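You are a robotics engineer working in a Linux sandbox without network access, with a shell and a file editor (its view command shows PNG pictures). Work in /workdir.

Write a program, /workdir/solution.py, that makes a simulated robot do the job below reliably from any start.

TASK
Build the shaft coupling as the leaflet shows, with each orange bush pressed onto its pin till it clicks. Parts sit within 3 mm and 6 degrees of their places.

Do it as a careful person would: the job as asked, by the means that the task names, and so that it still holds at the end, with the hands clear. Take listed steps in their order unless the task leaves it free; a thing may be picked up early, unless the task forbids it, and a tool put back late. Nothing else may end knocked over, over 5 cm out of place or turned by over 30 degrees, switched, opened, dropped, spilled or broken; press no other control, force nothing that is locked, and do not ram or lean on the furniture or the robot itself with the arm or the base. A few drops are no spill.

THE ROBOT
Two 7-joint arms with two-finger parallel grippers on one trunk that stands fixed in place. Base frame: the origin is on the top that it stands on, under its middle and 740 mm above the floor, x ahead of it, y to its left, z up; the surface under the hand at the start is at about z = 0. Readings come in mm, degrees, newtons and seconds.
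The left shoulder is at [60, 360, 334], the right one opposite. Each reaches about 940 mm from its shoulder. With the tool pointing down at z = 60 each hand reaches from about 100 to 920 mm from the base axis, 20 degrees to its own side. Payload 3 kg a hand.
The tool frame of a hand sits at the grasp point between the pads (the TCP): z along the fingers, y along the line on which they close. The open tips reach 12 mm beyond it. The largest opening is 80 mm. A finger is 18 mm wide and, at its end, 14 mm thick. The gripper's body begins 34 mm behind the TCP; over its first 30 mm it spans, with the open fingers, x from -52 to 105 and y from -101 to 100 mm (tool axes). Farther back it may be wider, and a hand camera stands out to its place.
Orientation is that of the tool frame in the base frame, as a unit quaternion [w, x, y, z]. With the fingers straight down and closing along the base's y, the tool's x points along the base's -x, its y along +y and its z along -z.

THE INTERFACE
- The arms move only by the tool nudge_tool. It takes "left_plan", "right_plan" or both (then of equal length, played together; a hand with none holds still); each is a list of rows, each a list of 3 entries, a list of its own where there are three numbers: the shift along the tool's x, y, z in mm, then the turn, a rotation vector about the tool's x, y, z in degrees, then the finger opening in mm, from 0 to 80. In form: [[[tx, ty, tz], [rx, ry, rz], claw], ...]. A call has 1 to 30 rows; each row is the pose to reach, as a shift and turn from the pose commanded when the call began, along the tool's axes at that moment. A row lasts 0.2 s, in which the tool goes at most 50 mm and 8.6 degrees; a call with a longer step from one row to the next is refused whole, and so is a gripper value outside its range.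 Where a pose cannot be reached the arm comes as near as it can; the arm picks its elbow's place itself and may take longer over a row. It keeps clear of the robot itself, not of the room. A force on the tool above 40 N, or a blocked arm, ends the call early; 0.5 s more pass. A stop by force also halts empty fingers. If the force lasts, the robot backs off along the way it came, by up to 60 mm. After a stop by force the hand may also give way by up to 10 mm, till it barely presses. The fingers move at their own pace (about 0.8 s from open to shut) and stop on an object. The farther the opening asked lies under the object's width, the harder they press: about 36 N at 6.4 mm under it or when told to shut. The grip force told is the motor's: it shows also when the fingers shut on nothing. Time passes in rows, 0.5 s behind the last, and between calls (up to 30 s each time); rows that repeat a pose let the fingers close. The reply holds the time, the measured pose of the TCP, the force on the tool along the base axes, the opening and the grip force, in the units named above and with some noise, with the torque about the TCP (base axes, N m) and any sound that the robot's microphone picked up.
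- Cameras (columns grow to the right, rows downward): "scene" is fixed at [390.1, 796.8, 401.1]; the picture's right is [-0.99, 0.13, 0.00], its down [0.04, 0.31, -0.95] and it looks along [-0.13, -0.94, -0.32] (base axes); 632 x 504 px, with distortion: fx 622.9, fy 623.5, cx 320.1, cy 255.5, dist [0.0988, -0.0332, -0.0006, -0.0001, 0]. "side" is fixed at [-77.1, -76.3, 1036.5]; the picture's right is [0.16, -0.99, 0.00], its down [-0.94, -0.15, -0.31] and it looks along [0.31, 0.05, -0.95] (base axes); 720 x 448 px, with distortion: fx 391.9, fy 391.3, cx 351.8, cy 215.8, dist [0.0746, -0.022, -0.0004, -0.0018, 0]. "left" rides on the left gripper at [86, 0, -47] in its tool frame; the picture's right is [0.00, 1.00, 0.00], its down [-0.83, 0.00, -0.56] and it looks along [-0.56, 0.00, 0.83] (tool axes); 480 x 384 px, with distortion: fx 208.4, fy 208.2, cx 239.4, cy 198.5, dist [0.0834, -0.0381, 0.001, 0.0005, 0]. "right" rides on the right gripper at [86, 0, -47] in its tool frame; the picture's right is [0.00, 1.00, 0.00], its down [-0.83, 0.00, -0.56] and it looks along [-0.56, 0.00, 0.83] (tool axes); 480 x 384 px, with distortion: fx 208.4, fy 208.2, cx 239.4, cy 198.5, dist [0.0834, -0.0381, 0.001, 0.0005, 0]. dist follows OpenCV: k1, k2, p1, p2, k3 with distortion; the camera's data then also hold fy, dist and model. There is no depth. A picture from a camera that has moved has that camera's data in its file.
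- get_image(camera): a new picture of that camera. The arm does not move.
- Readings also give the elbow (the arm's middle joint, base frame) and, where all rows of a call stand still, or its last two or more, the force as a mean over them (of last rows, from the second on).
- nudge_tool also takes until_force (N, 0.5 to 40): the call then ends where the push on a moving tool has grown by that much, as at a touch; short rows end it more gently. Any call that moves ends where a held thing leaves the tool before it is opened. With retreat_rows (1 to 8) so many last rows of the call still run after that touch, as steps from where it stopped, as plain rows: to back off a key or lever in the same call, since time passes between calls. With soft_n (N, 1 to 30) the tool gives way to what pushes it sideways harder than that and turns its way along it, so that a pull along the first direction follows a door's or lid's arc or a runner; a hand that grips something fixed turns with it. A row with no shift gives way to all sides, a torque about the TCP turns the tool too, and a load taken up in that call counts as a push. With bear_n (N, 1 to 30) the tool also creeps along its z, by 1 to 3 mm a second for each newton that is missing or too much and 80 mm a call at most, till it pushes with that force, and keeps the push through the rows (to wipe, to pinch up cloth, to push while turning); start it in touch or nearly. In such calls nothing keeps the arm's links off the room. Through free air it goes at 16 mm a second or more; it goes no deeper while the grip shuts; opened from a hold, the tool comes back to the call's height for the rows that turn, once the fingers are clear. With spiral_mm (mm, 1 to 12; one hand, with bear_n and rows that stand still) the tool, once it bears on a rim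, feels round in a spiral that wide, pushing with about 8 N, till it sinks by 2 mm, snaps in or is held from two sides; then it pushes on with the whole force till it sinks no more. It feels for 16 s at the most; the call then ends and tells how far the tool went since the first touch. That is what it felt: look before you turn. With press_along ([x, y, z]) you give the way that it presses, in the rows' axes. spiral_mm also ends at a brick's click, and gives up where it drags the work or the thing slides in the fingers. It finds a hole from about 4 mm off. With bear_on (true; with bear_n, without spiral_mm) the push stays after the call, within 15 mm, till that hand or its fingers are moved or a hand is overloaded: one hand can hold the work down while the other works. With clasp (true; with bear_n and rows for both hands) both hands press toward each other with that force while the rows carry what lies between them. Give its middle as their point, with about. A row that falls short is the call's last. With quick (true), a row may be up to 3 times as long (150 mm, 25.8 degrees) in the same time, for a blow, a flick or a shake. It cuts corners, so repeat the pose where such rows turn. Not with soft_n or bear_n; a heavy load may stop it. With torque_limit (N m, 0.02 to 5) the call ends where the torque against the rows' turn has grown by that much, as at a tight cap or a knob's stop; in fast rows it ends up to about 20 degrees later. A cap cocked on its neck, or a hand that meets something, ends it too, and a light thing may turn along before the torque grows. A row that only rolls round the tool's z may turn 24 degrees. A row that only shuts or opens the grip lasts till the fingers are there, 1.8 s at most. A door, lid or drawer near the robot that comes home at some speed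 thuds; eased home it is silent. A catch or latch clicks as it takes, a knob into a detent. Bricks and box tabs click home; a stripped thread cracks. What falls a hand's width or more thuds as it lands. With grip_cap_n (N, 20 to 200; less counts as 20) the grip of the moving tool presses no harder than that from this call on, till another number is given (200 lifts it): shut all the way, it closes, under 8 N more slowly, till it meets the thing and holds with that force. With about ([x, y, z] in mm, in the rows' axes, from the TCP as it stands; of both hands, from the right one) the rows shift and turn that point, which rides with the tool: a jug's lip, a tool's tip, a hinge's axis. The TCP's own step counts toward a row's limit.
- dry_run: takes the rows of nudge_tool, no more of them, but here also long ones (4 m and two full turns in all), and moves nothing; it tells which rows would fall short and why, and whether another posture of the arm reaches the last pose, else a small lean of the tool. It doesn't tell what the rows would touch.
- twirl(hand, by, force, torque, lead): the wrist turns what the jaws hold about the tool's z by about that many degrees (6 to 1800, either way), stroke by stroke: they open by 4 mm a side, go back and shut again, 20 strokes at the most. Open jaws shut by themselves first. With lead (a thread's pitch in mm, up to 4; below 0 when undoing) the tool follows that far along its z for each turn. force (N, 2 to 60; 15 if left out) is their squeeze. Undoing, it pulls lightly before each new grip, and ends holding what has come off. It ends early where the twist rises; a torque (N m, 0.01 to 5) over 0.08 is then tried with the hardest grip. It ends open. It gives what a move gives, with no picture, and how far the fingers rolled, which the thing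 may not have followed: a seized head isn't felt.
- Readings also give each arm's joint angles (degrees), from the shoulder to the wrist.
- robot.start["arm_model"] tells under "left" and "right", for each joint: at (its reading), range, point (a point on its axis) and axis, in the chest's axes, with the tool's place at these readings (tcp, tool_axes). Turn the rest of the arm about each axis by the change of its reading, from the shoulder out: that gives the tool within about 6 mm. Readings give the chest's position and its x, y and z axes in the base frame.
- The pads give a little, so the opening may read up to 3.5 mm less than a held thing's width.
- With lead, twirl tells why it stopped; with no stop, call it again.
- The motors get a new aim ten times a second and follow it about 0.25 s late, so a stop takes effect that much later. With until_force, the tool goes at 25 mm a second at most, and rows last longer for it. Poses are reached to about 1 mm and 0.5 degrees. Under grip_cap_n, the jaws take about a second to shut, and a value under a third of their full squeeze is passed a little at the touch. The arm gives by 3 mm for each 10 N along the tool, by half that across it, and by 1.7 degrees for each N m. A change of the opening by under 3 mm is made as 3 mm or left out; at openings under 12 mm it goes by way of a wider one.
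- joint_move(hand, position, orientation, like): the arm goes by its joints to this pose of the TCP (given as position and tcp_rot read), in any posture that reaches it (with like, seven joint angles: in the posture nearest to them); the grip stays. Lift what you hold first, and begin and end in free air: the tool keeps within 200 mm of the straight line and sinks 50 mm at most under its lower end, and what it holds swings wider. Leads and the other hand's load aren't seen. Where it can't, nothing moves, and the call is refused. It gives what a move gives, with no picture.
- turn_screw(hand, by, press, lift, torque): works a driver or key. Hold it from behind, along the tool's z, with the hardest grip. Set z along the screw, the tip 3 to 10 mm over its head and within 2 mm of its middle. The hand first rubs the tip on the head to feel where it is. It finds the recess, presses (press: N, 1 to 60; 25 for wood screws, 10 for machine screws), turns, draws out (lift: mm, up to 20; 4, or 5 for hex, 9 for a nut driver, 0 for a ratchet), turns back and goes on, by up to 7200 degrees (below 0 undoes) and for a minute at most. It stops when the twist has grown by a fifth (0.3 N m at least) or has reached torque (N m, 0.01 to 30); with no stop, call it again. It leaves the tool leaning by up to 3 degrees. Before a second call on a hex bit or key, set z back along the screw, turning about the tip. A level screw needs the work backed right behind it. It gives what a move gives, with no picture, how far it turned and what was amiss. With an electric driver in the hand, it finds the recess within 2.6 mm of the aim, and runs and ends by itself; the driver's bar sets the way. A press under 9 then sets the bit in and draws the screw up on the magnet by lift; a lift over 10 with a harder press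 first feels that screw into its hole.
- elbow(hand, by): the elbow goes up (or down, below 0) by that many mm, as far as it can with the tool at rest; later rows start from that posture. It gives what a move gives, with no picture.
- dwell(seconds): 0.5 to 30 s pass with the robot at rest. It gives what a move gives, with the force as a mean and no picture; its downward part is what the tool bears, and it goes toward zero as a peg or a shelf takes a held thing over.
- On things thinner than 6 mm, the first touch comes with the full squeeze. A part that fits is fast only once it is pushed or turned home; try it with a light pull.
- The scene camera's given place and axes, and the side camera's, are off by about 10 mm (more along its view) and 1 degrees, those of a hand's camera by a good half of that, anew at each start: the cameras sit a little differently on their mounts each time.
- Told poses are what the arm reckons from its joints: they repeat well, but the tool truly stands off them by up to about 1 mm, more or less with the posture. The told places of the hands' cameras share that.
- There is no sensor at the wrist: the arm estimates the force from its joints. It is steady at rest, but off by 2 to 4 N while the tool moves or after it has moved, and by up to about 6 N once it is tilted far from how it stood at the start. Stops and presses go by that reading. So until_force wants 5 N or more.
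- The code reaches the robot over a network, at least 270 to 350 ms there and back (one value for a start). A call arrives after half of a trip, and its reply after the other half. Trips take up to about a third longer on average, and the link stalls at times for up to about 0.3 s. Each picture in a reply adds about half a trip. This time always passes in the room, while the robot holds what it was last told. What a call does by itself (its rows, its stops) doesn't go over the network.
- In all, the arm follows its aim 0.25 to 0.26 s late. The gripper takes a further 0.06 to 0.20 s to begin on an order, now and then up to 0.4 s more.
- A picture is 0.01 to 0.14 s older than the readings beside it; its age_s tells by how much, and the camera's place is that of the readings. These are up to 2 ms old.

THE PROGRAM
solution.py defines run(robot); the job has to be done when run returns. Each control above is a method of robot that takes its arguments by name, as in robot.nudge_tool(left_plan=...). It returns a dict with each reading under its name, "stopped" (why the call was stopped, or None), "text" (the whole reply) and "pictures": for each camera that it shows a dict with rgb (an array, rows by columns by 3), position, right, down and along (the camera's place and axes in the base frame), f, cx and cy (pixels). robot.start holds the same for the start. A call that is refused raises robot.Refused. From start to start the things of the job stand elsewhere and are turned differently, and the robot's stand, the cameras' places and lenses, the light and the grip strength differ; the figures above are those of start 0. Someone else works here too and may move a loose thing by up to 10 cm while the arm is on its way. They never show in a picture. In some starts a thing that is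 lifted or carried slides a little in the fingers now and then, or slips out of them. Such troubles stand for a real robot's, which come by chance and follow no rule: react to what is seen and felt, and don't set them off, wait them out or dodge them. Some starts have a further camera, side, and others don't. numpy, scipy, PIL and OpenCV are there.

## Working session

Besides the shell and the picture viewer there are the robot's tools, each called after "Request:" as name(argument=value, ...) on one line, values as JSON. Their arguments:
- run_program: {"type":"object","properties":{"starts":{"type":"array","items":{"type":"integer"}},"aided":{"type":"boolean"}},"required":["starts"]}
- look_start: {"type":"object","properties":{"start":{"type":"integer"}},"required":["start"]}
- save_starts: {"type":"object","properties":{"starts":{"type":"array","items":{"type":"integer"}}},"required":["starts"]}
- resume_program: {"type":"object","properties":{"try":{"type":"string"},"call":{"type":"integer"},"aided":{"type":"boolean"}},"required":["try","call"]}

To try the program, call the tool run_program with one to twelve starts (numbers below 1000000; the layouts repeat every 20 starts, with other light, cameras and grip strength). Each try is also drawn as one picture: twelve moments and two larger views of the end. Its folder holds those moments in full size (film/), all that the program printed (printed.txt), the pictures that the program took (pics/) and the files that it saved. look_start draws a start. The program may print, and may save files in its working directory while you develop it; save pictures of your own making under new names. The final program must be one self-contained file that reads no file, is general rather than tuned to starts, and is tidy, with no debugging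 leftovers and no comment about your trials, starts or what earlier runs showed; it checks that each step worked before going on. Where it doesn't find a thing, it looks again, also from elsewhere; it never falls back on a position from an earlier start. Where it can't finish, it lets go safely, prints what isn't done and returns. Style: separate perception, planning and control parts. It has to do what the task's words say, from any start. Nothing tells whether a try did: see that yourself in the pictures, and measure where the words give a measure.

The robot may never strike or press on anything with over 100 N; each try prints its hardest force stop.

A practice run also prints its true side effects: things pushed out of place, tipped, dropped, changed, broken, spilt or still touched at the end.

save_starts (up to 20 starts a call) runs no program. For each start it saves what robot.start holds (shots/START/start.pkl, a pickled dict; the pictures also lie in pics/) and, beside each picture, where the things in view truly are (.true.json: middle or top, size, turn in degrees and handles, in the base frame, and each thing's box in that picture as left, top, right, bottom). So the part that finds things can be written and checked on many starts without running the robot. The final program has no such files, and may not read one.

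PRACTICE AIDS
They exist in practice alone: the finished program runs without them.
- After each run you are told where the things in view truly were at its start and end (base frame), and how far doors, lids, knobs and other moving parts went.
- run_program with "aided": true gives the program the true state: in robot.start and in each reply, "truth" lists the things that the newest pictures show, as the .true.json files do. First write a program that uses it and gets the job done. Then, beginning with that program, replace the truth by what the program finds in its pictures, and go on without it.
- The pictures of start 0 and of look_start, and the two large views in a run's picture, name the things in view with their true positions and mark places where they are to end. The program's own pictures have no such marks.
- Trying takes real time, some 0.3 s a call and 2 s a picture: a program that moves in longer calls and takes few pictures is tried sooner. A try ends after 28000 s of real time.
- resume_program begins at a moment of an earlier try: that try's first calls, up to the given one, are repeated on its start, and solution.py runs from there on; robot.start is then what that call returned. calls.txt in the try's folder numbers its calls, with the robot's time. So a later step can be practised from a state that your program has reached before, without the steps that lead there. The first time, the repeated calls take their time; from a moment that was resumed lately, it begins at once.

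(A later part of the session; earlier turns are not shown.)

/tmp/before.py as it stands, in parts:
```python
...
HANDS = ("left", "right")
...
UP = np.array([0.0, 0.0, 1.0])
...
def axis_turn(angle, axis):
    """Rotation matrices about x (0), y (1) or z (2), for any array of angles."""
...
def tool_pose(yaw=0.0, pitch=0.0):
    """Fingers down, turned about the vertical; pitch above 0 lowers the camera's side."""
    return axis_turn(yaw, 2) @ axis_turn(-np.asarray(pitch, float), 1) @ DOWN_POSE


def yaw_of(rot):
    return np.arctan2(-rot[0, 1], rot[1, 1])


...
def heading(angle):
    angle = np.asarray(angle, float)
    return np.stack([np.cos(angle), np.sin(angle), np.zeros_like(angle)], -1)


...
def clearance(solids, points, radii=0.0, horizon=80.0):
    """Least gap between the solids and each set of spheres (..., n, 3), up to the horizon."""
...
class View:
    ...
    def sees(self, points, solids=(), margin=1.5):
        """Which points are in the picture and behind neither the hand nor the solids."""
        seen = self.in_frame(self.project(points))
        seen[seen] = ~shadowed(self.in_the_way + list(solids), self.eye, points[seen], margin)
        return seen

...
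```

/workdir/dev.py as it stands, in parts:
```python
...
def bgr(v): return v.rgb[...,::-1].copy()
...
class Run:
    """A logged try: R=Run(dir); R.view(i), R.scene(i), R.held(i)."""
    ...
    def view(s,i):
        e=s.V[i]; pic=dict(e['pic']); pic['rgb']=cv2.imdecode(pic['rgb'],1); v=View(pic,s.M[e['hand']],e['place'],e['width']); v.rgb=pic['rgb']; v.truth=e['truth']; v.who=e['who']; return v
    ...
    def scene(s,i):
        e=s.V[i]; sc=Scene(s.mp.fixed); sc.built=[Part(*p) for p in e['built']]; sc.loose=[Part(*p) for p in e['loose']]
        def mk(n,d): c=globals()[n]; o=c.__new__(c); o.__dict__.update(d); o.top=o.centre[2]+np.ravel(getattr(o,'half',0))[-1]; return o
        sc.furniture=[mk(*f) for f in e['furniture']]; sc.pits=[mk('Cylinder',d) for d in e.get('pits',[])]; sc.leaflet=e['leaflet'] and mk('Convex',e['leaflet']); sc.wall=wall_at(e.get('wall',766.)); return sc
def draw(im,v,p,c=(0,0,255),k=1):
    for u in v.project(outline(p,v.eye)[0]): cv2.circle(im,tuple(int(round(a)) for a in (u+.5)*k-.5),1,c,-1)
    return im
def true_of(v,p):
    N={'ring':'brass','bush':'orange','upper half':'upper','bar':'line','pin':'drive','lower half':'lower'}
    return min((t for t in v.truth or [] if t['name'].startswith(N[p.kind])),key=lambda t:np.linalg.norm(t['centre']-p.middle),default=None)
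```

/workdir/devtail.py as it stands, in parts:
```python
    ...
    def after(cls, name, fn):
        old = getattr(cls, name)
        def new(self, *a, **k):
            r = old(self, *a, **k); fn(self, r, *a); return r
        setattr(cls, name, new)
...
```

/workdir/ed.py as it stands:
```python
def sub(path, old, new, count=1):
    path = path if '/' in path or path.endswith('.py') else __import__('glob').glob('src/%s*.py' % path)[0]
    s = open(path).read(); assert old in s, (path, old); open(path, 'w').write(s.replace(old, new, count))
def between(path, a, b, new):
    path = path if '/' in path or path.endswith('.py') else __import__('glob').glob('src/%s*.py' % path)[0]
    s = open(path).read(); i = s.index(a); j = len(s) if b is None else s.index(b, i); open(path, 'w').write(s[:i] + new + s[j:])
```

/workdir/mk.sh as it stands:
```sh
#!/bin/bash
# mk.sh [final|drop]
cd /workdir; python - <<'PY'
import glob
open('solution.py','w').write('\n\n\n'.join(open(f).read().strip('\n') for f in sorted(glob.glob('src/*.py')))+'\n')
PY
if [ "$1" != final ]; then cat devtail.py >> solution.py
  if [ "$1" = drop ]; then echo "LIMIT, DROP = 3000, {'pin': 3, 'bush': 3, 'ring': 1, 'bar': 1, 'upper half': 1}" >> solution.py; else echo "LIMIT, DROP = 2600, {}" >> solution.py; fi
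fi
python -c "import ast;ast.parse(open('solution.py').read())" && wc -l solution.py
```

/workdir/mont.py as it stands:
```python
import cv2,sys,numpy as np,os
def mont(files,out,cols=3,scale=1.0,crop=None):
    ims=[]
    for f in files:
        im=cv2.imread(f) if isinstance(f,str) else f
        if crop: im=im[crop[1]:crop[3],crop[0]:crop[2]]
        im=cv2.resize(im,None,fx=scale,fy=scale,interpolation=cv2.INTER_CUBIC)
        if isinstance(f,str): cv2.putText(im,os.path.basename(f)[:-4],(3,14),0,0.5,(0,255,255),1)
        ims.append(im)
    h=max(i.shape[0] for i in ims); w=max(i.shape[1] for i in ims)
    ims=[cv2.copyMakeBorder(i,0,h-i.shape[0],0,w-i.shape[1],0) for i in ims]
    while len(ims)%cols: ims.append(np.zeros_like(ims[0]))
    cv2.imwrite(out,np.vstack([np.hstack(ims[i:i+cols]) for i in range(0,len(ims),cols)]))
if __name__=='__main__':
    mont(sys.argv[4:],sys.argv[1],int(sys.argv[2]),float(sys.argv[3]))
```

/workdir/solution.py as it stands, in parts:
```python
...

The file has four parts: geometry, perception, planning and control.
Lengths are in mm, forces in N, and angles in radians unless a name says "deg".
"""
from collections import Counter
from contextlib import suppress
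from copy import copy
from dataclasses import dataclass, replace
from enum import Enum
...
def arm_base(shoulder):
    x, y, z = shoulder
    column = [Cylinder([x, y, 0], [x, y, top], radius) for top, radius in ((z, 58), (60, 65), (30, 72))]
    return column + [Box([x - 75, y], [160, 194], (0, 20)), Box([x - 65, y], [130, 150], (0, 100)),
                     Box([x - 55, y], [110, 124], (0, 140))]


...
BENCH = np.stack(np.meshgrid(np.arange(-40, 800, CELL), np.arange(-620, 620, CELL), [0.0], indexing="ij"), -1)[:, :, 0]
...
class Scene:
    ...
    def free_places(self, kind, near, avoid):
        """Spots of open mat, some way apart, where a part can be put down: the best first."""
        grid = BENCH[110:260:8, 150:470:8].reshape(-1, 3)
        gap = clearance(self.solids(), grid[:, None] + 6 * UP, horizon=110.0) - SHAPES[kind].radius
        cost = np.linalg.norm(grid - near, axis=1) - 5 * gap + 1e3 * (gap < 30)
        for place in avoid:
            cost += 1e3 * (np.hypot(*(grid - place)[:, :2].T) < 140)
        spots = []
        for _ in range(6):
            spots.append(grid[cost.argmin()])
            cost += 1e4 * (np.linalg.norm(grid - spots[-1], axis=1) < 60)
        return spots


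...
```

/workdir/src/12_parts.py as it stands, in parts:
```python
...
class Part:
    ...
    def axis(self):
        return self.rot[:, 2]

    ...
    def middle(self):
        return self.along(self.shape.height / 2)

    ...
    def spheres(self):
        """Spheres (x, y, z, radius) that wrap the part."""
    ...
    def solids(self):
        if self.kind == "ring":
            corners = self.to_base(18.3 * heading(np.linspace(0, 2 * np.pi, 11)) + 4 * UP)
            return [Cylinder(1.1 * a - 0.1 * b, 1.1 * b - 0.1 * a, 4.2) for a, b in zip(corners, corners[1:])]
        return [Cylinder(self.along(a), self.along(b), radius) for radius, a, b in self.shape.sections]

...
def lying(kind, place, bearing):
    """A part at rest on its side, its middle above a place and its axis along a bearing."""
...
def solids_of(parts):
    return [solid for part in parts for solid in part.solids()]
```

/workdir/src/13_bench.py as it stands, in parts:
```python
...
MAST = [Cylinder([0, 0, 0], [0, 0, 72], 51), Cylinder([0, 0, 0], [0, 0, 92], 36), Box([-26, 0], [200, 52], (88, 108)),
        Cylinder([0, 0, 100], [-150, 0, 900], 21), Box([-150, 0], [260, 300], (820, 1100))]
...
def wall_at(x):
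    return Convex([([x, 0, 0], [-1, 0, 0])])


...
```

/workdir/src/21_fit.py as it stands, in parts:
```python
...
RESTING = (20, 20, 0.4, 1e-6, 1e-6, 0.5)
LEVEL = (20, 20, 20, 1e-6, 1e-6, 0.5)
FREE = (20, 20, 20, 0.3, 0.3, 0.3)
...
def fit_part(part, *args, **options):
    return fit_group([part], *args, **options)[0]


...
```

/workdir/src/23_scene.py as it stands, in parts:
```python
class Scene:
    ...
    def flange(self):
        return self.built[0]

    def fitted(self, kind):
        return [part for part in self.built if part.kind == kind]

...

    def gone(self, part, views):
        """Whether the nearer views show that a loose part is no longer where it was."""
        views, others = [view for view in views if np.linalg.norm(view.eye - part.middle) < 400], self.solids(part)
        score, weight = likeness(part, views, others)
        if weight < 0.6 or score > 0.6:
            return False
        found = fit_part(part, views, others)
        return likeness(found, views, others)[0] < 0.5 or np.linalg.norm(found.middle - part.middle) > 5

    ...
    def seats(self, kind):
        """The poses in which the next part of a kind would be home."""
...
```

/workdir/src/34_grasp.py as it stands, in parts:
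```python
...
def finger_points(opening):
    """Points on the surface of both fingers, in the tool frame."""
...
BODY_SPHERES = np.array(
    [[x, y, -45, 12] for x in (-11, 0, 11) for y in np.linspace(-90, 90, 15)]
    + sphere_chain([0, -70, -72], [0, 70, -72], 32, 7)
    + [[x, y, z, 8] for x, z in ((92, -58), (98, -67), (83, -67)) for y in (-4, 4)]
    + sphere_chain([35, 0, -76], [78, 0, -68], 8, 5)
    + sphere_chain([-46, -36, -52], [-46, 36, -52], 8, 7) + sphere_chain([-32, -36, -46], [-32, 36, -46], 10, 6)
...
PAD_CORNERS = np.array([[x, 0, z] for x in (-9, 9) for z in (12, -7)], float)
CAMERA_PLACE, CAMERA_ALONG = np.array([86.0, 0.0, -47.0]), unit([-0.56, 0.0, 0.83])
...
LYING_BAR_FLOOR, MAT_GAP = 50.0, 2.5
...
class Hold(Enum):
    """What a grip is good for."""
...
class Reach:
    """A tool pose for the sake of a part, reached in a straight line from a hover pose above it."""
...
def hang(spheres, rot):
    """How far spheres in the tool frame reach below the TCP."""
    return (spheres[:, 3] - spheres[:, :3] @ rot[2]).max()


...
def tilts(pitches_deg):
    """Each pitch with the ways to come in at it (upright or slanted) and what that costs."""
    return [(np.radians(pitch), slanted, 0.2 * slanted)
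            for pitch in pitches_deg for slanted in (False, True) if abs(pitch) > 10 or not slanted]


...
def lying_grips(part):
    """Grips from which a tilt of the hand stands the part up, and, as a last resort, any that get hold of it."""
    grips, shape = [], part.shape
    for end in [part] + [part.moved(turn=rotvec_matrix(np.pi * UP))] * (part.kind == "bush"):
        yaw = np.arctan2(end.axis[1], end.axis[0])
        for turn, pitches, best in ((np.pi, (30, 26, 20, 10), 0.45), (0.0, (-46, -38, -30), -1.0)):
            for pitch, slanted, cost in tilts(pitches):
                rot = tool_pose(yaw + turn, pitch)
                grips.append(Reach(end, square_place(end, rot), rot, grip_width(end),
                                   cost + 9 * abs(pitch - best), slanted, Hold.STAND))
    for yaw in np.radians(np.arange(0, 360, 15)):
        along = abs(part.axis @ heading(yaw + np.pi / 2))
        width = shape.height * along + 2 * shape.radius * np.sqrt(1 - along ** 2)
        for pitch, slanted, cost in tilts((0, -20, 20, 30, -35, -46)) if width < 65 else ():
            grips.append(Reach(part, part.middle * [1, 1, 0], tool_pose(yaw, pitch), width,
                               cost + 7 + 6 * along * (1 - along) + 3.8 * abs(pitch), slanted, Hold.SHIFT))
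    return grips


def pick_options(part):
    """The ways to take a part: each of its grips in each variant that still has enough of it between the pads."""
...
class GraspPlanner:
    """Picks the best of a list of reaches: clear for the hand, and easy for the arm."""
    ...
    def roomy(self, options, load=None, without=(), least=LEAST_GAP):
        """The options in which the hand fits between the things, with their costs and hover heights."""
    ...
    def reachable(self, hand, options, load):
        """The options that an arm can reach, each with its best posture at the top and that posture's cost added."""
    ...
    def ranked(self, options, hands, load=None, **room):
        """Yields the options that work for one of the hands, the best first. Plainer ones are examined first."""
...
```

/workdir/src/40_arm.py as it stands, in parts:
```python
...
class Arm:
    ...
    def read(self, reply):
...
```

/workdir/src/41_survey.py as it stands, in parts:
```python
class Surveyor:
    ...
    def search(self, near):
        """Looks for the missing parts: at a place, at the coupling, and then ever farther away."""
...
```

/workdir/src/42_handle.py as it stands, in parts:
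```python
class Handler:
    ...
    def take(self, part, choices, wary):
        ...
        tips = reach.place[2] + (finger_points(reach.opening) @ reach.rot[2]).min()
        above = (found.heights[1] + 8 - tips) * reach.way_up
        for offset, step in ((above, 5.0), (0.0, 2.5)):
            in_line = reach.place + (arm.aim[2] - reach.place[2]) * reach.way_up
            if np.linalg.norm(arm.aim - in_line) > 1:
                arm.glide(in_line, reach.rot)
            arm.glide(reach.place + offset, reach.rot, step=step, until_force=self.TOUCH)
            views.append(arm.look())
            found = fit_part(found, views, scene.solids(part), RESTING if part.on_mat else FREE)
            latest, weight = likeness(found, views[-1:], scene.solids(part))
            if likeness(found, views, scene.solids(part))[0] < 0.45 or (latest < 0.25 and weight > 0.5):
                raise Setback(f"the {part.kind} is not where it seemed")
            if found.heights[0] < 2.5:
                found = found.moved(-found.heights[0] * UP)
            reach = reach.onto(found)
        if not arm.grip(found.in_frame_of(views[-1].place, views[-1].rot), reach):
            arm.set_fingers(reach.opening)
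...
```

```bash
cd /workdir && sed -n 262,272p runs/023_start120/log.txt | cut -c1-200; echo ...; sed -n 290,320p runs/023_start120/log.txt | cut -c1-200; for d in runs/0{18,19,20,22}*; do s=${d##*start}; if [ $((s%20)) = 0 ]; then echo $d; grep -E "GRIP.*pin \[3(59|6)" $d/log.txt | cut -c1-200; fi; done
```

```text
   SCENE up(409,-331,22) bu(233,-183,8) bu(362,-240,9) bu(105,-226,9) bu(178,-277,8) bu(276,-246,9) bu(439,2,8) ba(328,98,46) pi(172,251,20) pi(360,283,20) built 6 missing []
221 jm r take t467 [172.1 251.3 156.4] err [-0.1  0.  -0.6] F [-0.4, 0.3, -1.6] w 19.6 q [ 62  24  17 116   2  35 -59] dq 1 
   REACH ('pin', 'right', array([172.1, 251.3,  38.4]), 'yaw 135 tilt 10 cost 1.5', 22, False, 'FIT')
223 go r take t469 [172.1 251.3 156.4] err [ 0.1  0.1 -0.4] F [-0.4, 0.3, -1.6] w 22.5  
224 look r take view 69
225 go r take t471 [173.3 251.5 156.4] err [-0.  -0.1 -0.3] F [-0.9, 0.3, -1.6] w 22.5  
226 go r take t476 [173.3 251.5  61.4] err [-0.5 -0.2  0. ] F [0.4, 0.3, 0.4] w 22.5  
227 look r take view 70
228 go r take t480 [173.  251.5  38.4] err [-0.5  0.1 -0.3] F [-0.4, 1.4, 0.6] w 22.5  
229 look r take view 71
230 go r grip<take t482 [173.  251.5  38.4] err [-0.5  0.1 -0.3] F [-0.5, 1.3, 0.7] w 7.1  
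...
242 jm r take t511 [360.3 283.6 155. ] err [ 0.4  0.1 -0.7] F [-2.0, 1.1, -0.1] w 16.1 q [63 40  2 87 -2 54  6] dq 1 
   REACH ('pin', 'right', array([360.3, 283.6,  37.2]), 'yaw 60 tilt 0 cost 0.9', 15, False, 'FIT')
244 go r take t513 [360.3 283.6 155. ] err [ 0.3 -0.  -0.5] F [-2.0, 1.2, 0.0] w 16.1  
245 look r take view 75
246 go r take t515 [362.1 283.3 155. ] err [-0.3 -0.5 -0.5] F [-1.9, 2.0, 0.4] w 16.1  
247 go r take t520 [362.1 283.3  60.2] err [-0.5 -0.5 -0. ] F [-1.9, 2.2, 0.7] w 16.1  
248 look r take view 76
249 go r take t521 [362.4 284.5  60.2] err [ 0.2 -0.6  0.1] F [-2.0, 2.0, 0.9] w 16.1  
250 go r take t525 [362.4 284.5  37. ] err [0.1 0.4 0.7] F [-1.4, 2.3, 1.5] w 15.4  
251 look r take view 77
252 go r grip<take t528 [362.4 284.5  37. ] err [0.5 0.2 1.2] F [-0.9, 1.7, 2.5] w 7.1  
   GRIP True FIT held [ 0.2 -0.  37.7] [  0.1  -0.1 -57.3] pin [362.9 284.5  20.5] off [ 2.9  0.5 -3.5] tilt 0/2
253 go r rise<take t530 [362.4 284.5 155. ] err [-0.4  0.1  0.1] F [-0.8, 0.0, -0.6] w 7.1  
254 jm r seat t534 [281.3 -74.9 155.7] err [ 0.2  0.1 -0.4] F [-1.7, 1.8, 0.2] w 7.1 q [ 51 -12   1 163   0  29 -23] dq 2 
   REACH ('pin', 'right', array([281.3, -74.9,  72.6]), 'yaw 75 tilt 0 cost 3.2', 16, False, 'FIT')
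256 look r look_with_load<seat view 78
   HELD [ 0.2 -0.  37.7] [  0.1  -0.  -57.3] pin [281.5 -75.1 137.6] off [ 0.5  1.9 -3.4] tilt 0/0
   SEAT [281.2 -75.5  34.7] lower half [281.  -40.5  24.7] off [ 0.  -0.5 -6.3] tilt 0/0 yaw 0.2
257 go r line_up<seat t538 [281.3 -75.3  94.4] err [ 0.  -0.1  0.3] F [-2.1, 0.3, 0.6] w 7.1  
258 look r look_with_load<seat view 79
   HELD [ 0.2 -0.  37.7] [  0.1  -0.  -57.3] pin [281.3 -75.7  77. ] off [ 0.3  2.3 -3. ] tilt 0/0
   SEAT [281.1 -75.2  34.4] lower half [281.1 -40.2  24.4] off [ 0.1 -0.2 -6.6] tilt 0/0 yaw 0.1
259 go r line_up<seat t540 [281.2 -75.   91.1] err [ 0.1 -0.4  0.3] F [-1.7, 0.2, 0.0] w 7.1  
260 go r push_in<seat t542 [281.2 -75.   65.7] err [ 0.4  0.2 18.4] F [-3.0, 1.0, -1.3] w 7.1  ["stopped in row 6 (right hand): the force on the tool changed by as much as was asked; the commanded pos
261 go r push_in<seat t546 [281.2 -75.   65.7] err [-0.   1.3  3.3] F [-4.4, 1.0, 9.3] w 7.1  
262 go r release<seat t548 [281.2 -73.7  69. ] err [-0.1  0.1  0. ] F [-1.7, 0.7, 0.0] w 7.1  
263 go r release<seat t549 [281.2 -73.7  69. ] err [-0.2 -0.1  0.2] F [-1.9, 0.4, -0.1] w 8.5  ['stopped in row 1 (right hand): the force on the tool passed its limit at 40 N (the readings are from af
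264 go r rise<seat t551 [281.  -73.8 155.7] err [0.1 0.4 0.8] F [-1.4, 2.1, 0.2] w 16.3  
265 look r confirm view 80
   DONE pin [280.3 -76.1  54.7] off [ 0.3 -0.1 -0.3] tilt 0/0 click False real 708
266 jm r park<take t556 [ 371.6 -316.6  336.1] err [-0.2 -0.3 -0.5] F [-0.5, 1.0, -0.4] w 16.3 q [ 38 -49 -27 156 -21  70  16] dq 0 
runs/019_start60
   GRIP True FIT held [ 0.1 -0.2 36.4] [ -0.   -0.1 -57.3] pin [361.9 283.8  22.1] off [ 0.9  1.8 -1.9] tilt 0/0
```

```bash
cd /workdir && cat > t56.py <<'EOF'
from dev import *
R=Run('023_start123'); n=len(R.V)-1; sc=R.scene(n); gp=GraspPlanner(R.mp,sc)
p=[p for p in sc.loose if p.kind=='pin'][0]; print(p.middle,p.axis)
O=pick_options(p); print(len(O))
for name,wo in (('all',[p]),('noloose',sc.loose),('nothing',sc.loose+sc.built)):
    K=gp.roomy(O,without=wo,least=0.3); print(name,len(K),sorted({(round(np.degrees(yaw_of(k.rot))),round(np.degrees(np.arcsin(-k.rot[2,0])))) for k in K}))
    if K: print([(h,len(gp.reachable(h,K,None))) for h in HANDS])
ims=[]
for i,e in enumerate(R.V):
    v=R.view(i) if 75<i<90 and e['who'].startswith('look_around') else None
    if v and v.sees(p.middle[None],sc.robot_solids)[0]: ims.append(draw(bgr(v),v,p))
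mont(ims[:4],'v/a.png',2,1.0)
EOF
python t56.py
```

```text
[85.35 12.1   8.84] [-0.8  -0.58  0.16]
1385
all 0 []
noloose 0 []
nothing 30 [(-45, -46), (-30, -46), (-15, -46), (0, -46), (15, -46), (30, -46), (45, -46), (60, -46)]
[('left', 22), ('right', 28)]
```

```bash
cd /workdir && cat > t57.py <<'EOF'
from dev import *
R=Run('023_start123'); n=len(R.V)-1; sc=R.scene(n); gp=GraspPlanner(R.mp,sc)
p=[p for p in sc.loose if p.kind=='pin'][0]
print([(q.kind,q.middle.round()) for q in sc.loose+sc.built])
shape=p.shape
for roll in (0,-10,10,-20,20):
 for pitch in (-70,-62,-55,-50,-46,-42,-38,-35,-30,-25,20,25,30,35):
  O=[]
  for yaw in np.radians(np.arange(0,360,7.5)):
    along=abs(p.axis@heading(yaw+np.pi/2)); width=shape.height*along+2*shape.radius*np.sqrt(1-along**2)
    rot=tool_pose(yaw,np.radians(pitch))@axis_turn(np.radians(roll),0)
    for slanted in (False,True):
      for sh in (0,-5,5,-10,10):
        z=max(MAT_GAP-(finger_points(width+7)@rot[2]).min(),MAT_GAP+hang(BODY_SPHERES,rot))
        O.append(Reach(p,p.middle*[1,1,0]+z*UP+sh*heading(yaw),rot,width+7,0,slanted,Hold.SHIFT))
  K=gp.roomy(O,without=[p],least=0.3); K2=gp.roomy(O,without=sc.loose,least=0.3)
  if K2: print(roll,pitch,len(K),len(K2),sorted({round(np.degrees(yaw_of(k.rot))) for k in K2}),'z',K2[0].place[2].round(1))
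EOF
python t57.py
```

```text
[('upper half', array([ 355., -306.,   22.])), ('bush', array([130., -27.,   9.])), ('bush', array([158., 112.,   9.])), ('bush', array([ 164., -330.,    9.])), ('bush', array([ 178., -106.,    9.])), ('bush', array([232.,  90.,   9.])), ('bush', array([114., 151.,   9.])), ('bar', array([501., 304.,  47.])), ('pin', array([85., 12.,  9.])), ('lower half', array([231.,   8.,  25.])), ('ring', array([230.,   8.,  54.])), ('pin', array([261.,  26.,  55.])), ('pin', array([201.,  26.,  55.])), ('pin', array([231., -27.,  55.])), ('pin', array([231.,  43.,  55.]))]
10 -38 1 1 [6] z 22.3
-20 -46 0 2 [-45, -37] z 26.1
-20 -42 2 2 [-44, -36] z 26.9
-20 -38 1 1 [-35] z 27.4
-20 -35 5 5 [-19, -12, 3] z 27.0
20 -50 3 3 [46, 76] z 22.8
20 -46 6 6 [37, 45, 67, 75] z 24.0
20 -42 9 9 [-1, 36, 44, 59, 66, 74] z 24.6
20 -38 11 11 [-2, 5, 28, 35] z 25.7
20 -35 22 22 [-3, 4, 12, 19, 27] z 27.0
20 -30 22 22 [-5, 3, 10, 18] z 27.4
20 -25 12 12 [-14, -6, 1] z 28.6
```

```bash
cd /workdir && cat > t57.py <<'EOF'
from dev import *
R=Run('023_start123'); n=len(R.V)-1; sc=R.scene(n); gp=GraspPlanner(R.mp,sc)
p=[p for p in sc.loose if p.kind=='pin'][0]
shape=p.shape
for h in (20,12,6,2):
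 for pitch in (-55,-50,-46,-42,-38,-35,-30,-25,-20,10,20,25,30):
  O=[]
  for yaw in np.radians(np.arange(0,360,7.5)):
    along=abs(p.axis@heading(yaw+np.pi/2)); width=shape.height*along+2*shape.radius*np.sqrt(1-along**2)
    rot=tool_pose(yaw,np.radians(pitch))
    for slanted in (False,True):
      for sh in (0,-5,5):
        z=max(MAT_GAP-(finger_points(width+7)@rot[2]).min(),MAT_GAP+hang(BODY_SPHERES,rot))
        O.append(Reach(p,p.along(h)*[1,1,0]+z*UP+sh*heading(yaw),rot,width+7,0,slanted,Hold.SHIFT))
  K=gp.roomy(O,without=[p],least=0.3); K2=gp.roomy(O,without=sc.loose,least=0.3)
  if K2: print(h,pitch,len(K),len(K2),sorted({round(np.degrees(yaw_of(k.rot))) for k in K2}),'z',K2[0].place[2].round(1),[len(gp.reachable(hd,K2,None)) for hd in HANDS])
EOF
python t57.py
```

```text
(no output)
```

```bash
cd /workdir && cat > t58.py <<'EOF'
from dev import *
R=Run('023_start123'); n=len(R.V)-1; sc=R.scene(n); gp=GraspPlanner(R.mp,sc)
p=[p for p in sc.loose if p.kind=='pin'][0]
G={'mast%d'%i:[s] for i,s in enumerate(MAST)}; G['built']=solids_of(sc.built); G['furn']=sc.furniture; G['loose']=solids_of(q for q in sc.loose if q is not p)
for h in (20,4):
 for yaw in (0,36,60,180,216):
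  for pitch in ((-20,-30,-38,-46) if yaw<90 else (20,30)):
    rot=tool_pose(np.radians(yaw),np.radians(pitch)); z=max(MAT_GAP-(finger_points(24)@rot[2]).min(),MAT_GAP+hang(BODY_SPHERES,rot))
    at=p.along(h)*[1,1,0]+z*UP; B=at+BODY_SPHERES[:,:3]@rot.T; F=at+finger_points(24)@rot.T
    print(h,yaw,pitch,'z%.0f'%z,'cam',(at+rot@CAMERA_PLACE).round(),{k:(round(float(clearance(s,B,BODY_SPHERES[:,3]))),round(float(clearance(s,F)))) for k,s in G.items() if min(clearance(s,B,BODY_SPHERES[:,3]),clearance(s,F))<6})
EOF
python t58.py
```

```text
20 0 -20 z17 cam [21. 12. 90.] {'mast1': (3, 37), 'mast2': (-14, 38), 'mast3': (-9, 80)}
20 0 -30 z17 cam [ 34.  12. 101.] {'mast2': (-8, 40)}
20 0 -38 z17 cam [ 47.  12. 107.] {'mast2': (-2, 44), 'built': (-3, 67)}
20 0 -46 z17 cam [ 59.  12. 112.] {'built': (-10, 64), 'loose': (-2, 13)}
20 36 -20 z17 cam [ 33. -26.  90.] {'mast1': (3, 29), 'mast2': (-12, 36)}
20 36 -30 z17 cam [ 44. -18. 101.] {'mast2': (-7, 37), 'built': (3, 50)}
20 36 -38 z17 cam [ 54. -11. 107.] {'mast2': (-1, 40), 'built': (-9, 48)}
20 36 -46 z17 cam [ 64.  -3. 112.] {'built': (-12, 46)}
20 60 -20 z17 cam [ 53. -44.  90.] {'mast0': (-5, 7), 'mast2': (-12, 36), 'built': (-2, 47)}
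20 60 -30 z17 cam [ 60. -32. 101.] {'mast0': (3, 6), 'mast2': (-4, 36), 'built': (-8, 45)}
20 60 -38 z17 cam [ 66. -22. 107.] {'mast0': (9, 6), 'mast2': (1, 38), 'built': (-11, 44)}
20 60 -46 z17 cam [ 72. -10. 112.] {'mast0': (15, 6), 'built': (-14, 43)}
20 180 20 z17 cam [182.  12.  32.] {'mast0': (5, 22), 'mast2': (-18, 38), 'built': (-18, 74)}
20 180 30 z17 cam [183.  12.  15.] {'mast2': (-5, 40), 'built': (-31, 70), 'furn': (6, 71)}
20 216 20 z17 cam [164.  69.  32.] {'mast0': (1, 14), 'mast2': (-19, 36)}
20 216 30 z17 cam [165.  70.  15.] {'mast2': (-10, 37), 'built': (3, 50), 'furn': (0, 55)}
4 0 -20 z17 cam [33. 21. 90.] {'mast1': (3, 50), 'mast2': (-13, 44)}
4 0 -30 z17 cam [ 47.  21. 101.] {'mast2': (-4, 47), 'built': (2, 57)}
4 0 -38 z17 cam [ 59.  21. 107.] {'mast2': (4, 51), 'built': (-3, 54)}
4 0 -46 z17 cam [ 72.  21. 112.] {'built': (-13, 51), 'furn': (4, 51)}
4 36 -20 z17 cam [ 46. -17.  90.] {'mast1': (6, 45), 'mast2': (-13, 40)}
4 36 -30 z17 cam [ 57.  -9. 101.] {'mast2': (-2, 43), 'built': (1, 37)}
4 36 -38 z17 cam [ 67.  -1. 107.] {'mast2': (4, 47), 'built': (-6, 34)}
4 36 -46 z17 cam [ 77.   6. 112.] {'built': (-14, 32), 'furn': (4, 36)}
4 60 -20 z17 cam [ 66. -35.  90.] {'mast2': (-9, 37), 'built': (-6, 35)}
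4 60 -30 z17 cam [ 73. -23. 101.] {'mast2': (-2, 39), 'built': (-11, 34)}
4 60 -38 z17 cam [ 79. -12. 107.] {'mast2': (4, 42), 'built': (-16, 33)}
4 60 -46 z17 cam [ 85.  -1. 112.] {'built': (-21, 32)}
4 180 20 z17 cam [195.  21.  32.] {'mast2': (-5, 44), 'built': (-18, 61)}
4 180 30 z17 cam [196.  21.  15.] {'mast2': (3, 47), 'built': (-31, 57), 'furn': (6, 59)}
4 216 20 z17 cam [176.  78.  32.] {'mast2': (-9, 40)}
4 216 30 z17 cam [177.  79.  15.] {'mast2': (-2, 43), 'built': (2, 37), 'furn': (5, 45)}
```

```bash
cd /workdir && cat > t59.py <<'EOF'
# how far do slipped parts go?
import glob,re,pickle,numpy as np
for d in sorted(glob.glob('runs/01[89]*')+glob.glob('runs/02[23]*')):
    L=open(d+'/log.txt').read().split('\n'); last=None; prev=None
    for i,l in enumerate(L):
        if 'GRIP True' in l: last=l; gi=i
        if 'SCENE' in l and not (prev and 0): cur=l
        if 'slipped' in l:
            m=re.search(r'\] (ring|pin|bush|upper half|bar) \[(.*?)\]',last); at=np.array(m[2].split(),float)
            before=[x for x in L[:i] if 'SCENE' in x][-1]; after=[x for x in L[i:] if 'SCENE' in x][:1]
            P=lambda s:[(k,np.array(list(map(int,v.split(','))))) for k,v in re.findall(r'(\w+)\((.*?)\)',s) if k[:2]==m[1][:2]]
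            new=[(k,v) for k,v in P(after[0]) if all(np.linalg.norm(v-w)>5 or np.linalg.norm(w-at)<5 for _,w in P(before))] if after else []
            print(d[5:],m[1],last.split()[2],L[i-1].split()[3],[(k,int(np.hypot(*(v-at)[:2]))) for k,v in new])
EOF
python t59.py
```

```text
019_start60 pin FIT rise<take [('pi', 2)]
019_start62 pin FIT rise<take [('pi_', 26)]
019_start62 pin SHIFT rise<take [('pi_', 1)]
019_start65 pin FIT rise<take [('pi_', 28)]
019_start77 bush FIT seat []
019_start78 pin FIT rise<take [('pi_', 28)]
019_start78 pin SHIFT rise<take [('pi_', 12)]
019_start78 upper half FIT rise<take [('up', 32)]
022_start101 pin FIT rise<take [('pi_', 28)]
022_start109 pin FIT rise<take [('pi', 2)]
022_start109 bush FIT rise<take [('bu', 174), ('bu', 43)]
022_start111 ring FIT rise<take [('ri', 4)]
022_start111 pin FIT rise<take [('pi_', 58)]
022_start111 bar FIT rise<take [('ba', 1)]
022_start112 bush FIT rise<take [('bu', 3)]
022_start112 upper half FIT rise<take [('up', 4)]
022_start113 bush FIT seat [('bu_', 254)]
022_start114 ring FIT line_up<seat []
022_start114 pin FIT rise<take [('pi_', 31)]
022_start114 pin STAND rise<take [('pi_', 36)]
023_start123 ring FIT rise<take [('ri', 3)]
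023_start123 pin FIT rise<take [('pi_', 54)]
023_start123 pin FIT rise<take [('pi_', 37)]
023_start123 pin SHIFT rise<take [('pi_', 18)]
023_start123 pin FIT rise<take [('pi_', 24)]
023_start124 upper half FIT rise<take [('up', 4)]
023_start125 pin FIT rise<take [('pi', 0)]
023_start127 bush FIT rise<take [('bu', 5)]
023_start127 bush FIT rise<take [('bu_', 62)]
023_start130 pin FIT seat [('pi_', 239)]
023_start136 ring FIT rise<take [('ri', 3)]
023_start136 pin FIT rise<take [('pi_', 21)]
```

```bash
cd /workdir && cat > t60.py <<'EOF'
# coverage of lying parts near their origins
from dev import *
rng=np.random.default_rng(0); done=set(); bad=[]; tot=Counter(); fail=Counter()
for d in sorted(glob.glob('runs/02[23]*'))[::-1]+sorted(glob.glob('runs/019*')):
    lay=int(d.split('start')[1])%20
    if lay in done or lay%2!=int(sys.argv[1]): continue
    done.add(lay); R=Run(d); n=max(i for i,e in enumerate(R.V) if e['who'].startswith(('survey','calibrate')))+1; sc=R.scene(n); gp=GraspPlanner(R.mp,sc)
    if 'wall' not in R.V[0]: sc.wall=wall_at(sc.flange.place[0]+435)
    parts=[p for p in sc.loose if p.kind in('pin','bush')]; sc.loose=[]
    for k in ('ring','pin'): sc.built+=sc.seats(k)
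    for p in parts:
        for j in range(8):
            tot[p.kind]+=1
            q=lying(p.kind,p.middle*[1,1,0]+rng.uniform(20,58)*heading(rng.uniform(0,7)),rng.uniform(0,7))
            if clearance(sc.robot_solids+[sc.leaflet]+solids_of(sc.built[:1]),q.middle[None],horizon=200.)>95 or clearance(sc.solids(),q.spheres()[:,:3],q.spheres()[:,3])<-1: continue
            if next(gp.ranked(pick_options(q),HANDS,least=0.3),None) is None:
                fail[p.kind]+=1; bad.append((d,n,q.kind,q.place,q.rot)); print(lay,q.kind,q.middle.round(),q.axis,flush=True)
print(sorted(done),tot,fail); pickle.dump(bad,open('bad%s.pkl'%sys.argv[1],'wb'))
EOF
(OMP_NUM_THREADS=1 python t60.py 0 > o0.txt 2>&1 &); OMP_NUM_THREADS=1 timeout 570 python t60.py 1; sleep 5; cat o0.txt
```

```text
19 pin [157. 302.   9.] [-0.64  0.75  0.16]
7 pin [138. 307.   9.] [-0.9  -0.4   0.16]
7 pin [115. 265.   9.] [-0.94  0.29  0.16]
3 bush [ 137. -282.    9.] [-0.99  0.14 -0.  ]
3 bush [ 131. -304.   10.] [-1.   -0.05  0.  ]
3 bush [ 144. -334.   10.] [-0.44 -0.9   0.  ]
3 bush [ 161. -306.   10.] [ 0.79 -0.61  0.  ]
3 bush [ 171. -359.    9.] [-0.78 -0.63 -0.  ]
3 bush [ 159. -366.    9.] [ 1.    0.09 -0.  ]
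3 pin [160. 366.   9.] [0.63 0.76 0.16]
3 pin [166. 344.   9.] [ 0.47 -0.87  0.16]
16 bush [  84. -247.   10.] [-0.93  0.37  0.  ]
16 bush [ 123. -271.    9.] [-0.2  -0.98 -0.  ]
16 bush [  69. -240.   10.] [0.96 0.28 0.  ]
10 bush [  95. -268.   10.] [ 0.63 -0.78  0.  ]
4 bush [ 101. -271.   10.] [ 0.88 -0.47  0.  ]
4 bush [  88. -262.   10.] [-0.83  0.56  0.  ]
4 bush [  97. -249.   10.] [1.   0.02 0.  ]
0 bush [  82. -246.   10.] [ 0.78 -0.63  0.  ]
0 bush [  74. -233.    9.] [ 0.98  0.19 -0.  ]
```

```bash
cd /workdir && pkill -f t60.py; cat > t61.py <<'EOF'
from dev import *
B=[(139,'pin',157,302,-.64,.75),(127,'pin',138,307,-.9,-.4),(127,'pin',115,265,-.94,.29),(123,'bush',137,-282,-.99,.14),(123,'bush',131,-304,-1,-.05),(123,'bush',161,-306,.79,-.61),(123,'bush',171,-359,-.78,-.63),(123,'bush',159,-366,1,.09),(123,'pin',160,366,.63,.76),(123,'pin',166,344,.47,-.87),(136,'bush',84,-247,-.93,.37),(136,'bush',123,-271,-.2,-.98),(136,'bush',69,-240,.96,.28),(130,'bush',95,-268,.63,-.78),(124,'bush',97,-249,1,.02),(120,'bush',82,-246,.78,-.63),(120,'bush',74,-233,.98,.19),(123,'pin',85,12,-.8,-.58)]
for s,k,x,y,a,b in B:
    R=Run('023_start%d'%s); n=max(i for i,e in enumerate(R.V) if e['who'].startswith(('survey','calibrate')))+1; sc=R.scene(n); gp=GraspPlanner(R.mp,sc); sc.loose=[]
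    for kk in ('ring','pin'): sc.built+=sc.seats(kk)
    p=lying(k,np.array([x,y,0.]),np.arctan2(b,a)); shape=p.shape; out=[]
    for sh in (0,-12,12) if k=='pin' else (0,):
      for pitch in (-70,-64,-58,-52,-46):
        O=[]
        for yaw in np.radians(np.arange(0,360,15)):
            along=abs(p.axis@heading(yaw+np.pi/2)); width=shape.height*along+2*shape.radius*np.sqrt(1-along**2); rot=tool_pose(yaw,np.radians(pitch))
            z=max(MAT_GAP-(PAD_CORNERS@rot[2]).min(),MAT_GAP+hang(BODY_SPHERES,rot))
            if z+(PAD_CORNERS@rot[2]).min()>p.middle[2]-1: continue
            O+=[Reach(p,(p.middle+sh*p.axis)*[1,1,0]+z*UP+e*heading(yaw),rot,width+7,0,sl,Hold.SHIFT) for sl in (0,1) for e in (0,5,-5)]
        if O and next(gp.ranked(O,HANDS,least=.3),None): out.append((sh,pitch))
    print(s,k,x,y,'r %.0f'%np.hypot(x-60,abs(y)-360),out,flush=True)
EOF
OMP_NUM_THREADS=1 timeout 500 python t61.py
```

```text
139 pin 157 302 r 113 [(0, -58), (-12, -58), (-12, -52)]
127 pin 138 307 r 94 []
127 pin 115 265 r 110 [(0, -58), (-12, -58), (-12, -52)]
123 bush 137 -282 r 110 [(0, -58)]
123 bush 131 -304 r 90 []
123 bush 161 -306 r 115 [(0, -58)]
123 bush 171 -359 r 111 [(0, -58)]
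123 bush 159 -366 r 99 []
123 pin 160 366 r 100 [(12, -58)]
123 pin 166 344 r 107 []
136 bush 84 -247 r 116 [(0, -58)]
136 bush 123 -271 r 109 [(0, -58)]
136 bush 69 -240 r 120 [(0, -58), (0, -52)]
130 bush 95 -268 r 98 []
124 bush 97 -249 r 117 [(0, -58)]
120 bush 82 -246 r 116 [(0, -58)]
120 bush 74 -233 r 128 [(0, -58), (0, -52)]
123 pin 85 12 r 349 []
```

```bash
cd /workdir && for s in 121 136; do n=$(grep -n "not where it seemed" runs/023_start$s/log.txt | cut -d: -f1); sed -n "$((n-7)),$((n+14))p" runs/023_start$s/log.txt | cut -c1-200 | grep -v " jm \|look_around"; echo; done; grep -B2 -A3 "^215 " runs/023_start123/log.txt | cut -c1-260
cat > e.py <<'EOF'
from ed import *
sub('34','tilts((0, -20, 20, 30, -35, -46))','tilts((0, -20, 20, 30, -35, -46, -58))')
sub('23','''    def gone(self, part, views):''','''    def freedom(self, part):
        """How freely a loose part is fitted. On the open mat it can only slide; at the furniture it may stand higher."""
        if not part.on_mat:
            return FREE
        return RESTING if clearance(self.furniture, part.place[None]) > 2 else LEVEL

    def gone(self, part, views):''')
sub('42','RESTING if part.on_mat else FREE','scene.freedom(part)')
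EOF
python e.py; cat > t62.py <<'EOF'
from dev import *
for d in sorted(glob.glob('runs/02[23]*')+glob.glob('runs/019_start60')):
  R=Run(d); i=0
  while i<len(R.V)-2:
    if all(R.V[i+k]['who']=='take' for k in range(3)):
        sc=R.scene(i); p=min(sc.loose,key=lambda p:np.linalg.norm((p.middle-R.V[i+2]['place'])[:2]))
        if sc.freedom(p) is LEVEL or (p.on_mat and clearance(sc.furniture,p.place[None])<12):
            V=[R.view(i+k) for k in range(3)]; f=fit_part(p,V[:1],sc.solids(p)); out=[]
            for k in (2,3):
                f=fit_part(f,V[:k],sc.solids(p),LEVEL); out.append(f.middle-true_of(V[0],f)['centre'])
            print(d[5:],i,p.kind,p.place,'gap %.1f'%clearance(sc.furniture,p.place[None]),*out)
        i+=3
    else: i+=1
EOF
python t62.py
```

```text
308 go l rise<press t653 [299.7  41.2 149.8] err [-0.3  0.5 -0.2] F [-0.4, -0.3, -0.6] w 10.1  
   REACH ('bush', 'left', array([136.5,  39.4,  16.6]), 'yaw -165 tilt 0 cost 1.6', 33, False, 'FIT')
311 go l take t659 [136.5  39.4 136.3] err [-0.2 -0.1 -0.2] F [2.5, -0.3, 1.0] w 33.1  
312 look l take view 87
313 go l take t665 [136.5  39.9  38.1] err [-0.2  0.   0.1] F [-0.1, 0.2, 0.3] w 33.1  
314 look l take view 88
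!!! SETBACK the bush is not where it seemed
315 go l rise<recover t668 [136.5  39.9 136.3] err [-0.   0.4  0.1] F [0.2, 0.9, -0.4] w 33.1  
   SCENE up(440,-312,21) bu(359,-177,9) bu(242,-84,8) ba(362,164,46) bu(190,49,8) built 11 missing []
   REACH ('bush', 'right', array([190.4,  49.6,  16.4]), 'yaw 30 tilt 0 cost 0.7', 33, False, 'FIT')

   REACH ('bush', 'left', array([ 111. , -241.6,   19.3]), 'yaw -120 tilt 30 cost 7.2', 26, True, 'STAND')
431 go l take t960 [ 145.6 -181.7  139.1] err [ 0.4  0.1 -0.3] F [0.6, -2.2, -2.6] w 24.8  
432 look l take view 117
433 go l take t966 [ 117.5 -230.6   40.8] err [0.2 0.1 0.2] F [0.2, 0.5, -1.0] w 24.8  
434 look l take view 118
!!! SETBACK the bush is not where it seemed
435 go l rise<recover t969 [ 145.9 -181.4  139.1] err [ 0.2  0.4 -0.2] F [1.0, 0.2, -2.9] w 24.8  
   SCENE up(247,-225,21) ba(382,34,45) bu(66,-216,9) built 13 missing []
   REACH ('bush', 'left', array([  66.9, -216.9,   18.9]), 'yaw -90 tilt 20 cost 4.0', 33, True, 'FIT')
446 go l take t998 [  66.9 -173.3  138.6] err [ 0.1 -0.4 -0.2] F [0.3, -0.1, -2.1] w 32.8  
447 look l take view 122

213 go l rise<take t461 [252.7 -85.8 131.8] err [-0.2  0.1 -0.2] F [0.0, -0.7, -1.3] w 6.5  
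214 jm l put_down t464 [ 293.7 -272.5  256.8] err [ 0.4 -0.   0.3] F [-0.6, 1.2, -0.4] w 6.5 q [  78   26  -10   94    5   61 -147] dq 4 
215 joint_move put_down REFUSED it found no way there; nothing moved
216 joint_move put_down REFUSED it found no way there; nothing moved
217 joint_move put_down REFUSED it found no way there; nothing moved
218 jm l put_down t469 [ 211.  -321.9  339.5] err [ 0.7  0.4 -0.6] F [0.5, -0.4, -0.7] w 6.5 q [ 48  33  40  78 -21  76 -60] dq 1 
019_start60 38 pin [360.7  282.51   0.19] gap -0.2 [ 1.   -0.55 -0.72] [ 0.79 -0.64 -0.85]
023_start120 51 pin [359.55 283.67   0.24] gap 0.7 [ 0.06 -0.07 -0.3 ] [ 0.02 -0.06 -0.19]
023_start120 57 pin [361.24 283.25   0.24] gap 0.3 [0.28 0.13 0.07] [ 0.22 -0.13 -0.39]
023_start120 63 pin [360.86 280.71   0.24] gap -0.2 [-0.    0.26  0.01] [-0.31  0.74 -0.54]
023_start120 75 pin [360.33 283.62   0.24] gap 0.6 [ 0.1  -0.59 -0.17] [-0.04 -0.89  0.16]
023_start130 51 pin [241.73  77.05  -0.35] gap 7.3 [ 0.38  0.32 -0.35] [ 0.25  0.28 -0.28]
```

```bash
cd /workdir && cat > e.py <<'EOF'
from ed import *
sub('23','clearance(self.furniture, part.place[None]) > 2 else','clearance(self.furniture, part.place[None]) > 10 else')
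sub('23','"""How freely a loose part is fitted. On the open mat it can only slide; at the furniture it may stand higher."""','"""How freely a loose part is fitted: it can only slide on the open mat, but may stand higher at a fixture."""')
sub('23','''        grid = BENCH[110:260:8, 150:470:8].reshape(-1, 3)
''','''        grid = np.mgrid[180:480:16.0, -320:320:16.0, 0:1].reshape(3, -1).T
''')
EOF
python e.py; ./mk.sh final; python lint.py; awk 'length>120' solution.py; python - <<'EOF'
from dev import *
g=np.mgrid[180:480:16.0, -320:320:16.0, 0:1].reshape(3, -1).T
print(g.dtype,np.allclose(g,BENCH[110:260:8,150:470:8].reshape(-1,3)))
EOF
grep -n "#" solution.py | grep -v "=====" | cut -c1-150; grep -n "open(\|pickle\|truth\|print(" solution.py; cat src/13_bench.py; grep -n -B1 -A3 "=====" solution.py | head -50
```

```text
2310 solution.py
unused ['run']
undefined []
nodoc ['distance', 'crossing', 'distort', 'read']
long Counter({100: 101, 110: 76, 120: 6})
float64 True
25:# Geometry
224:# Height of each part's foot when it is home, how far above that it first meets its seat,
225:# and within how much of home a light push has to end for the part to be in.
228:# A ring that lies farther than this from the middle has not gone over the spigot.
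230:# The leaflet's easel: its width, depth and height, and how far its board leans back per mm of height.
338:# The parts of the robot that do not move: the two arm bases and the camera mast.
361:# No loose part stands higher than this; a travelling hand keeps above it.
363:# These hold the wall and the leaflet wherever they stand, until they have been seen.
369:# Perception
640:# How freely a fit may shift a part along x, y and z (mm) and turn it about them.
661:                # Blur and shadow thicken each part all round by an unknown amount.
729:# The part of the bench that is searched, as a grid of points 2 mm apart.
941:        # A shadow or a close neighbour draws the blob's middle off the part.
1176:# Planning
1193:        # The wrist is not to fold over: joint moves find no way back from there.
1241:# Spheres (x, y, z, radius) that wrap each link, in the frames of Kinematics.frames.
1281:    # The left arm at rest: off to its side, with the shoulder's bulges turned away from the work.
1407:# A finger from its tip up: z, thickness and half its width.
1421:# Spheres that follow the gripper's body closely: palm, camera with its rod, rear box and wrist.
1433:# How far above a part's foot the fingers end when they hold it, and how near the hand may come to the mat.
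1436:# A grip tilted by more than this cannot seat a part.
1438:# The opening at which the fingers hide little of the camera's picture.
1440:# Changes to a grip that may make room for it: spare opening, lift, shift toward the camera's side, and cost.
1722:# Control
1920:    # Places (x, y, z) and yaws (deg) from which the left hand surveys its side; the right one mirrors them.
2023:    # The pushes with which a part is tried in its seat, and the radii in which it then feels for it, try by try.
1950:                print(f"Setback: {setback}.")
2191:                print(f"Setback: {setback}.")
2280:                print(f"Setback: {setback}.")
2307:        print(f"Stopped: {trouble}.")
2310:        print(job.report())

# The parts of the robot that do not move: the two arm bases and the camera mast.
MAST = [Cylinder([0, 0, 0], [0, 0, 72], 51), Cylinder([0, 0, 0], [0, 0, 92], 36), Box([-26, 0], [200, 52], (88, 108)),
        Cylinder([0, 0, 100], [-150, 0, 900], 21), Box([-150, 0], [260, 300], (820, 1100))]


def arm_base(shoulder):
    x, y, z = shoulder
    column = [Cylinder([x, y, 0], [x, y, top], radius) for top, radius in ((z, 58), (60, 65), (30, 72))]
    return column + [Box([x - 75, y], [160, 194], (0, 20)), Box([x - 65, y], [130, 150], (0, 100)),
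                     Box([x - 55, y], [110, 124], (0, 140))]


def keep_out(shoulder):
    """The zone round an arm's base that the robot does not let a hand enter."""
    x, y, _ = shoulder
    return [Cylinder([x, y, 42], [x, y, 140], 104.5), Cylinder([x, y, 0], [x, y, 42], 80)]


def wall_at(x):
    return Convex([([x, 0, 0], [-1, 0, 0])])


TABLE = Convex([([0, 0, 0], UP)])
# No loose part stands higher than this; a travelling hand keeps above it.
PARTS_HEIGHT = 96.0
# These hold the wall and the leaflet wherever they stand, until they have been seen.
WALL_ZONE = wall_at(640.0)
LEAFLET_ZONE = Convex([([400, 0, 0], [-1, 0, LEAFLET_LEAN]), (LEAFLET_SIZE[2] * UP, UP)])
23-
24:# =============================================================================
25-# Geometry
26:# =============================================================================
27-
28-HANDS = ("left", "right")
29-SIDE, OTHER = {"left": 1, "right": -1}, {"left": "right", "right": "left"}
--
367-
368:# =============================================================================
369-# Perception
370:# =============================================================================
371-
372-
373-def ramp(value, low, high):
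--
1174-
1175:# =============================================================================
1176-# Planning
1177:# =============================================================================
1178-
1179-
1180-class Kinematics:
--
1720-
1721:# =============================================================================
1722-# Control
1723:# =============================================================================
1724-
1725-
1726-class Setback(Exception):
```

```bash
cd /workdir && cat > e.py <<'EOF'
from ed import *
sub('13','# The parts of the robot that do not move: the two arm bases and the camera mast.','# The camera mast between the arms.')
sub('13','''def arm_base(shoulder):
''','''def arm_base(shoulder):
    """The part of an arm that does not move, with its stand."""
''')
sub('00','''The file has four parts: geometry, perception, planning and control.
''','''The file has four parts:
  geometry    solids, the shapes of the parts and the fixed things of the bench
  perception  finding and measuring things in the pictures of the hands' cameras
  planning    kinematics, clear paths, and the choice of hand and grip
  control     moving the arms, checking each step and recovering from setbacks

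''')
EOF
python e.py; ./mk.sh final; python lint.py; cp -r src bak/final1; cp solution.py bak/final1.py; head -16 solution.py
```

```text
2316 solution.py
unused ['run']
undefined []
nodoc ['distance', 'crossing', 'distort', 'read']
long Counter({100: 101, 110: 76, 120: 6})
"""Builds the pin-and-bush shaft coupling of the leaflet.

Order of work: brass ring over the spigot, six drive pins, six bushes pressed
till they click, upper half over the bushes, line-up bar through both halves.

The file has four parts:
  geometry    solids, the shapes of the parts and the fixed things of the bench
  perception  finding and measuring things in the pictures of the hands' cameras
  planning    kinematics, clear paths, and the choice of hand and grip
  control     moving the arms, checking each step and recovering from setbacks

Lengths are in mm, forces in N, and angles in radians unless a name says "deg".
"""
from collections import Counter
from contextlib import suppress
from copy import copy
```

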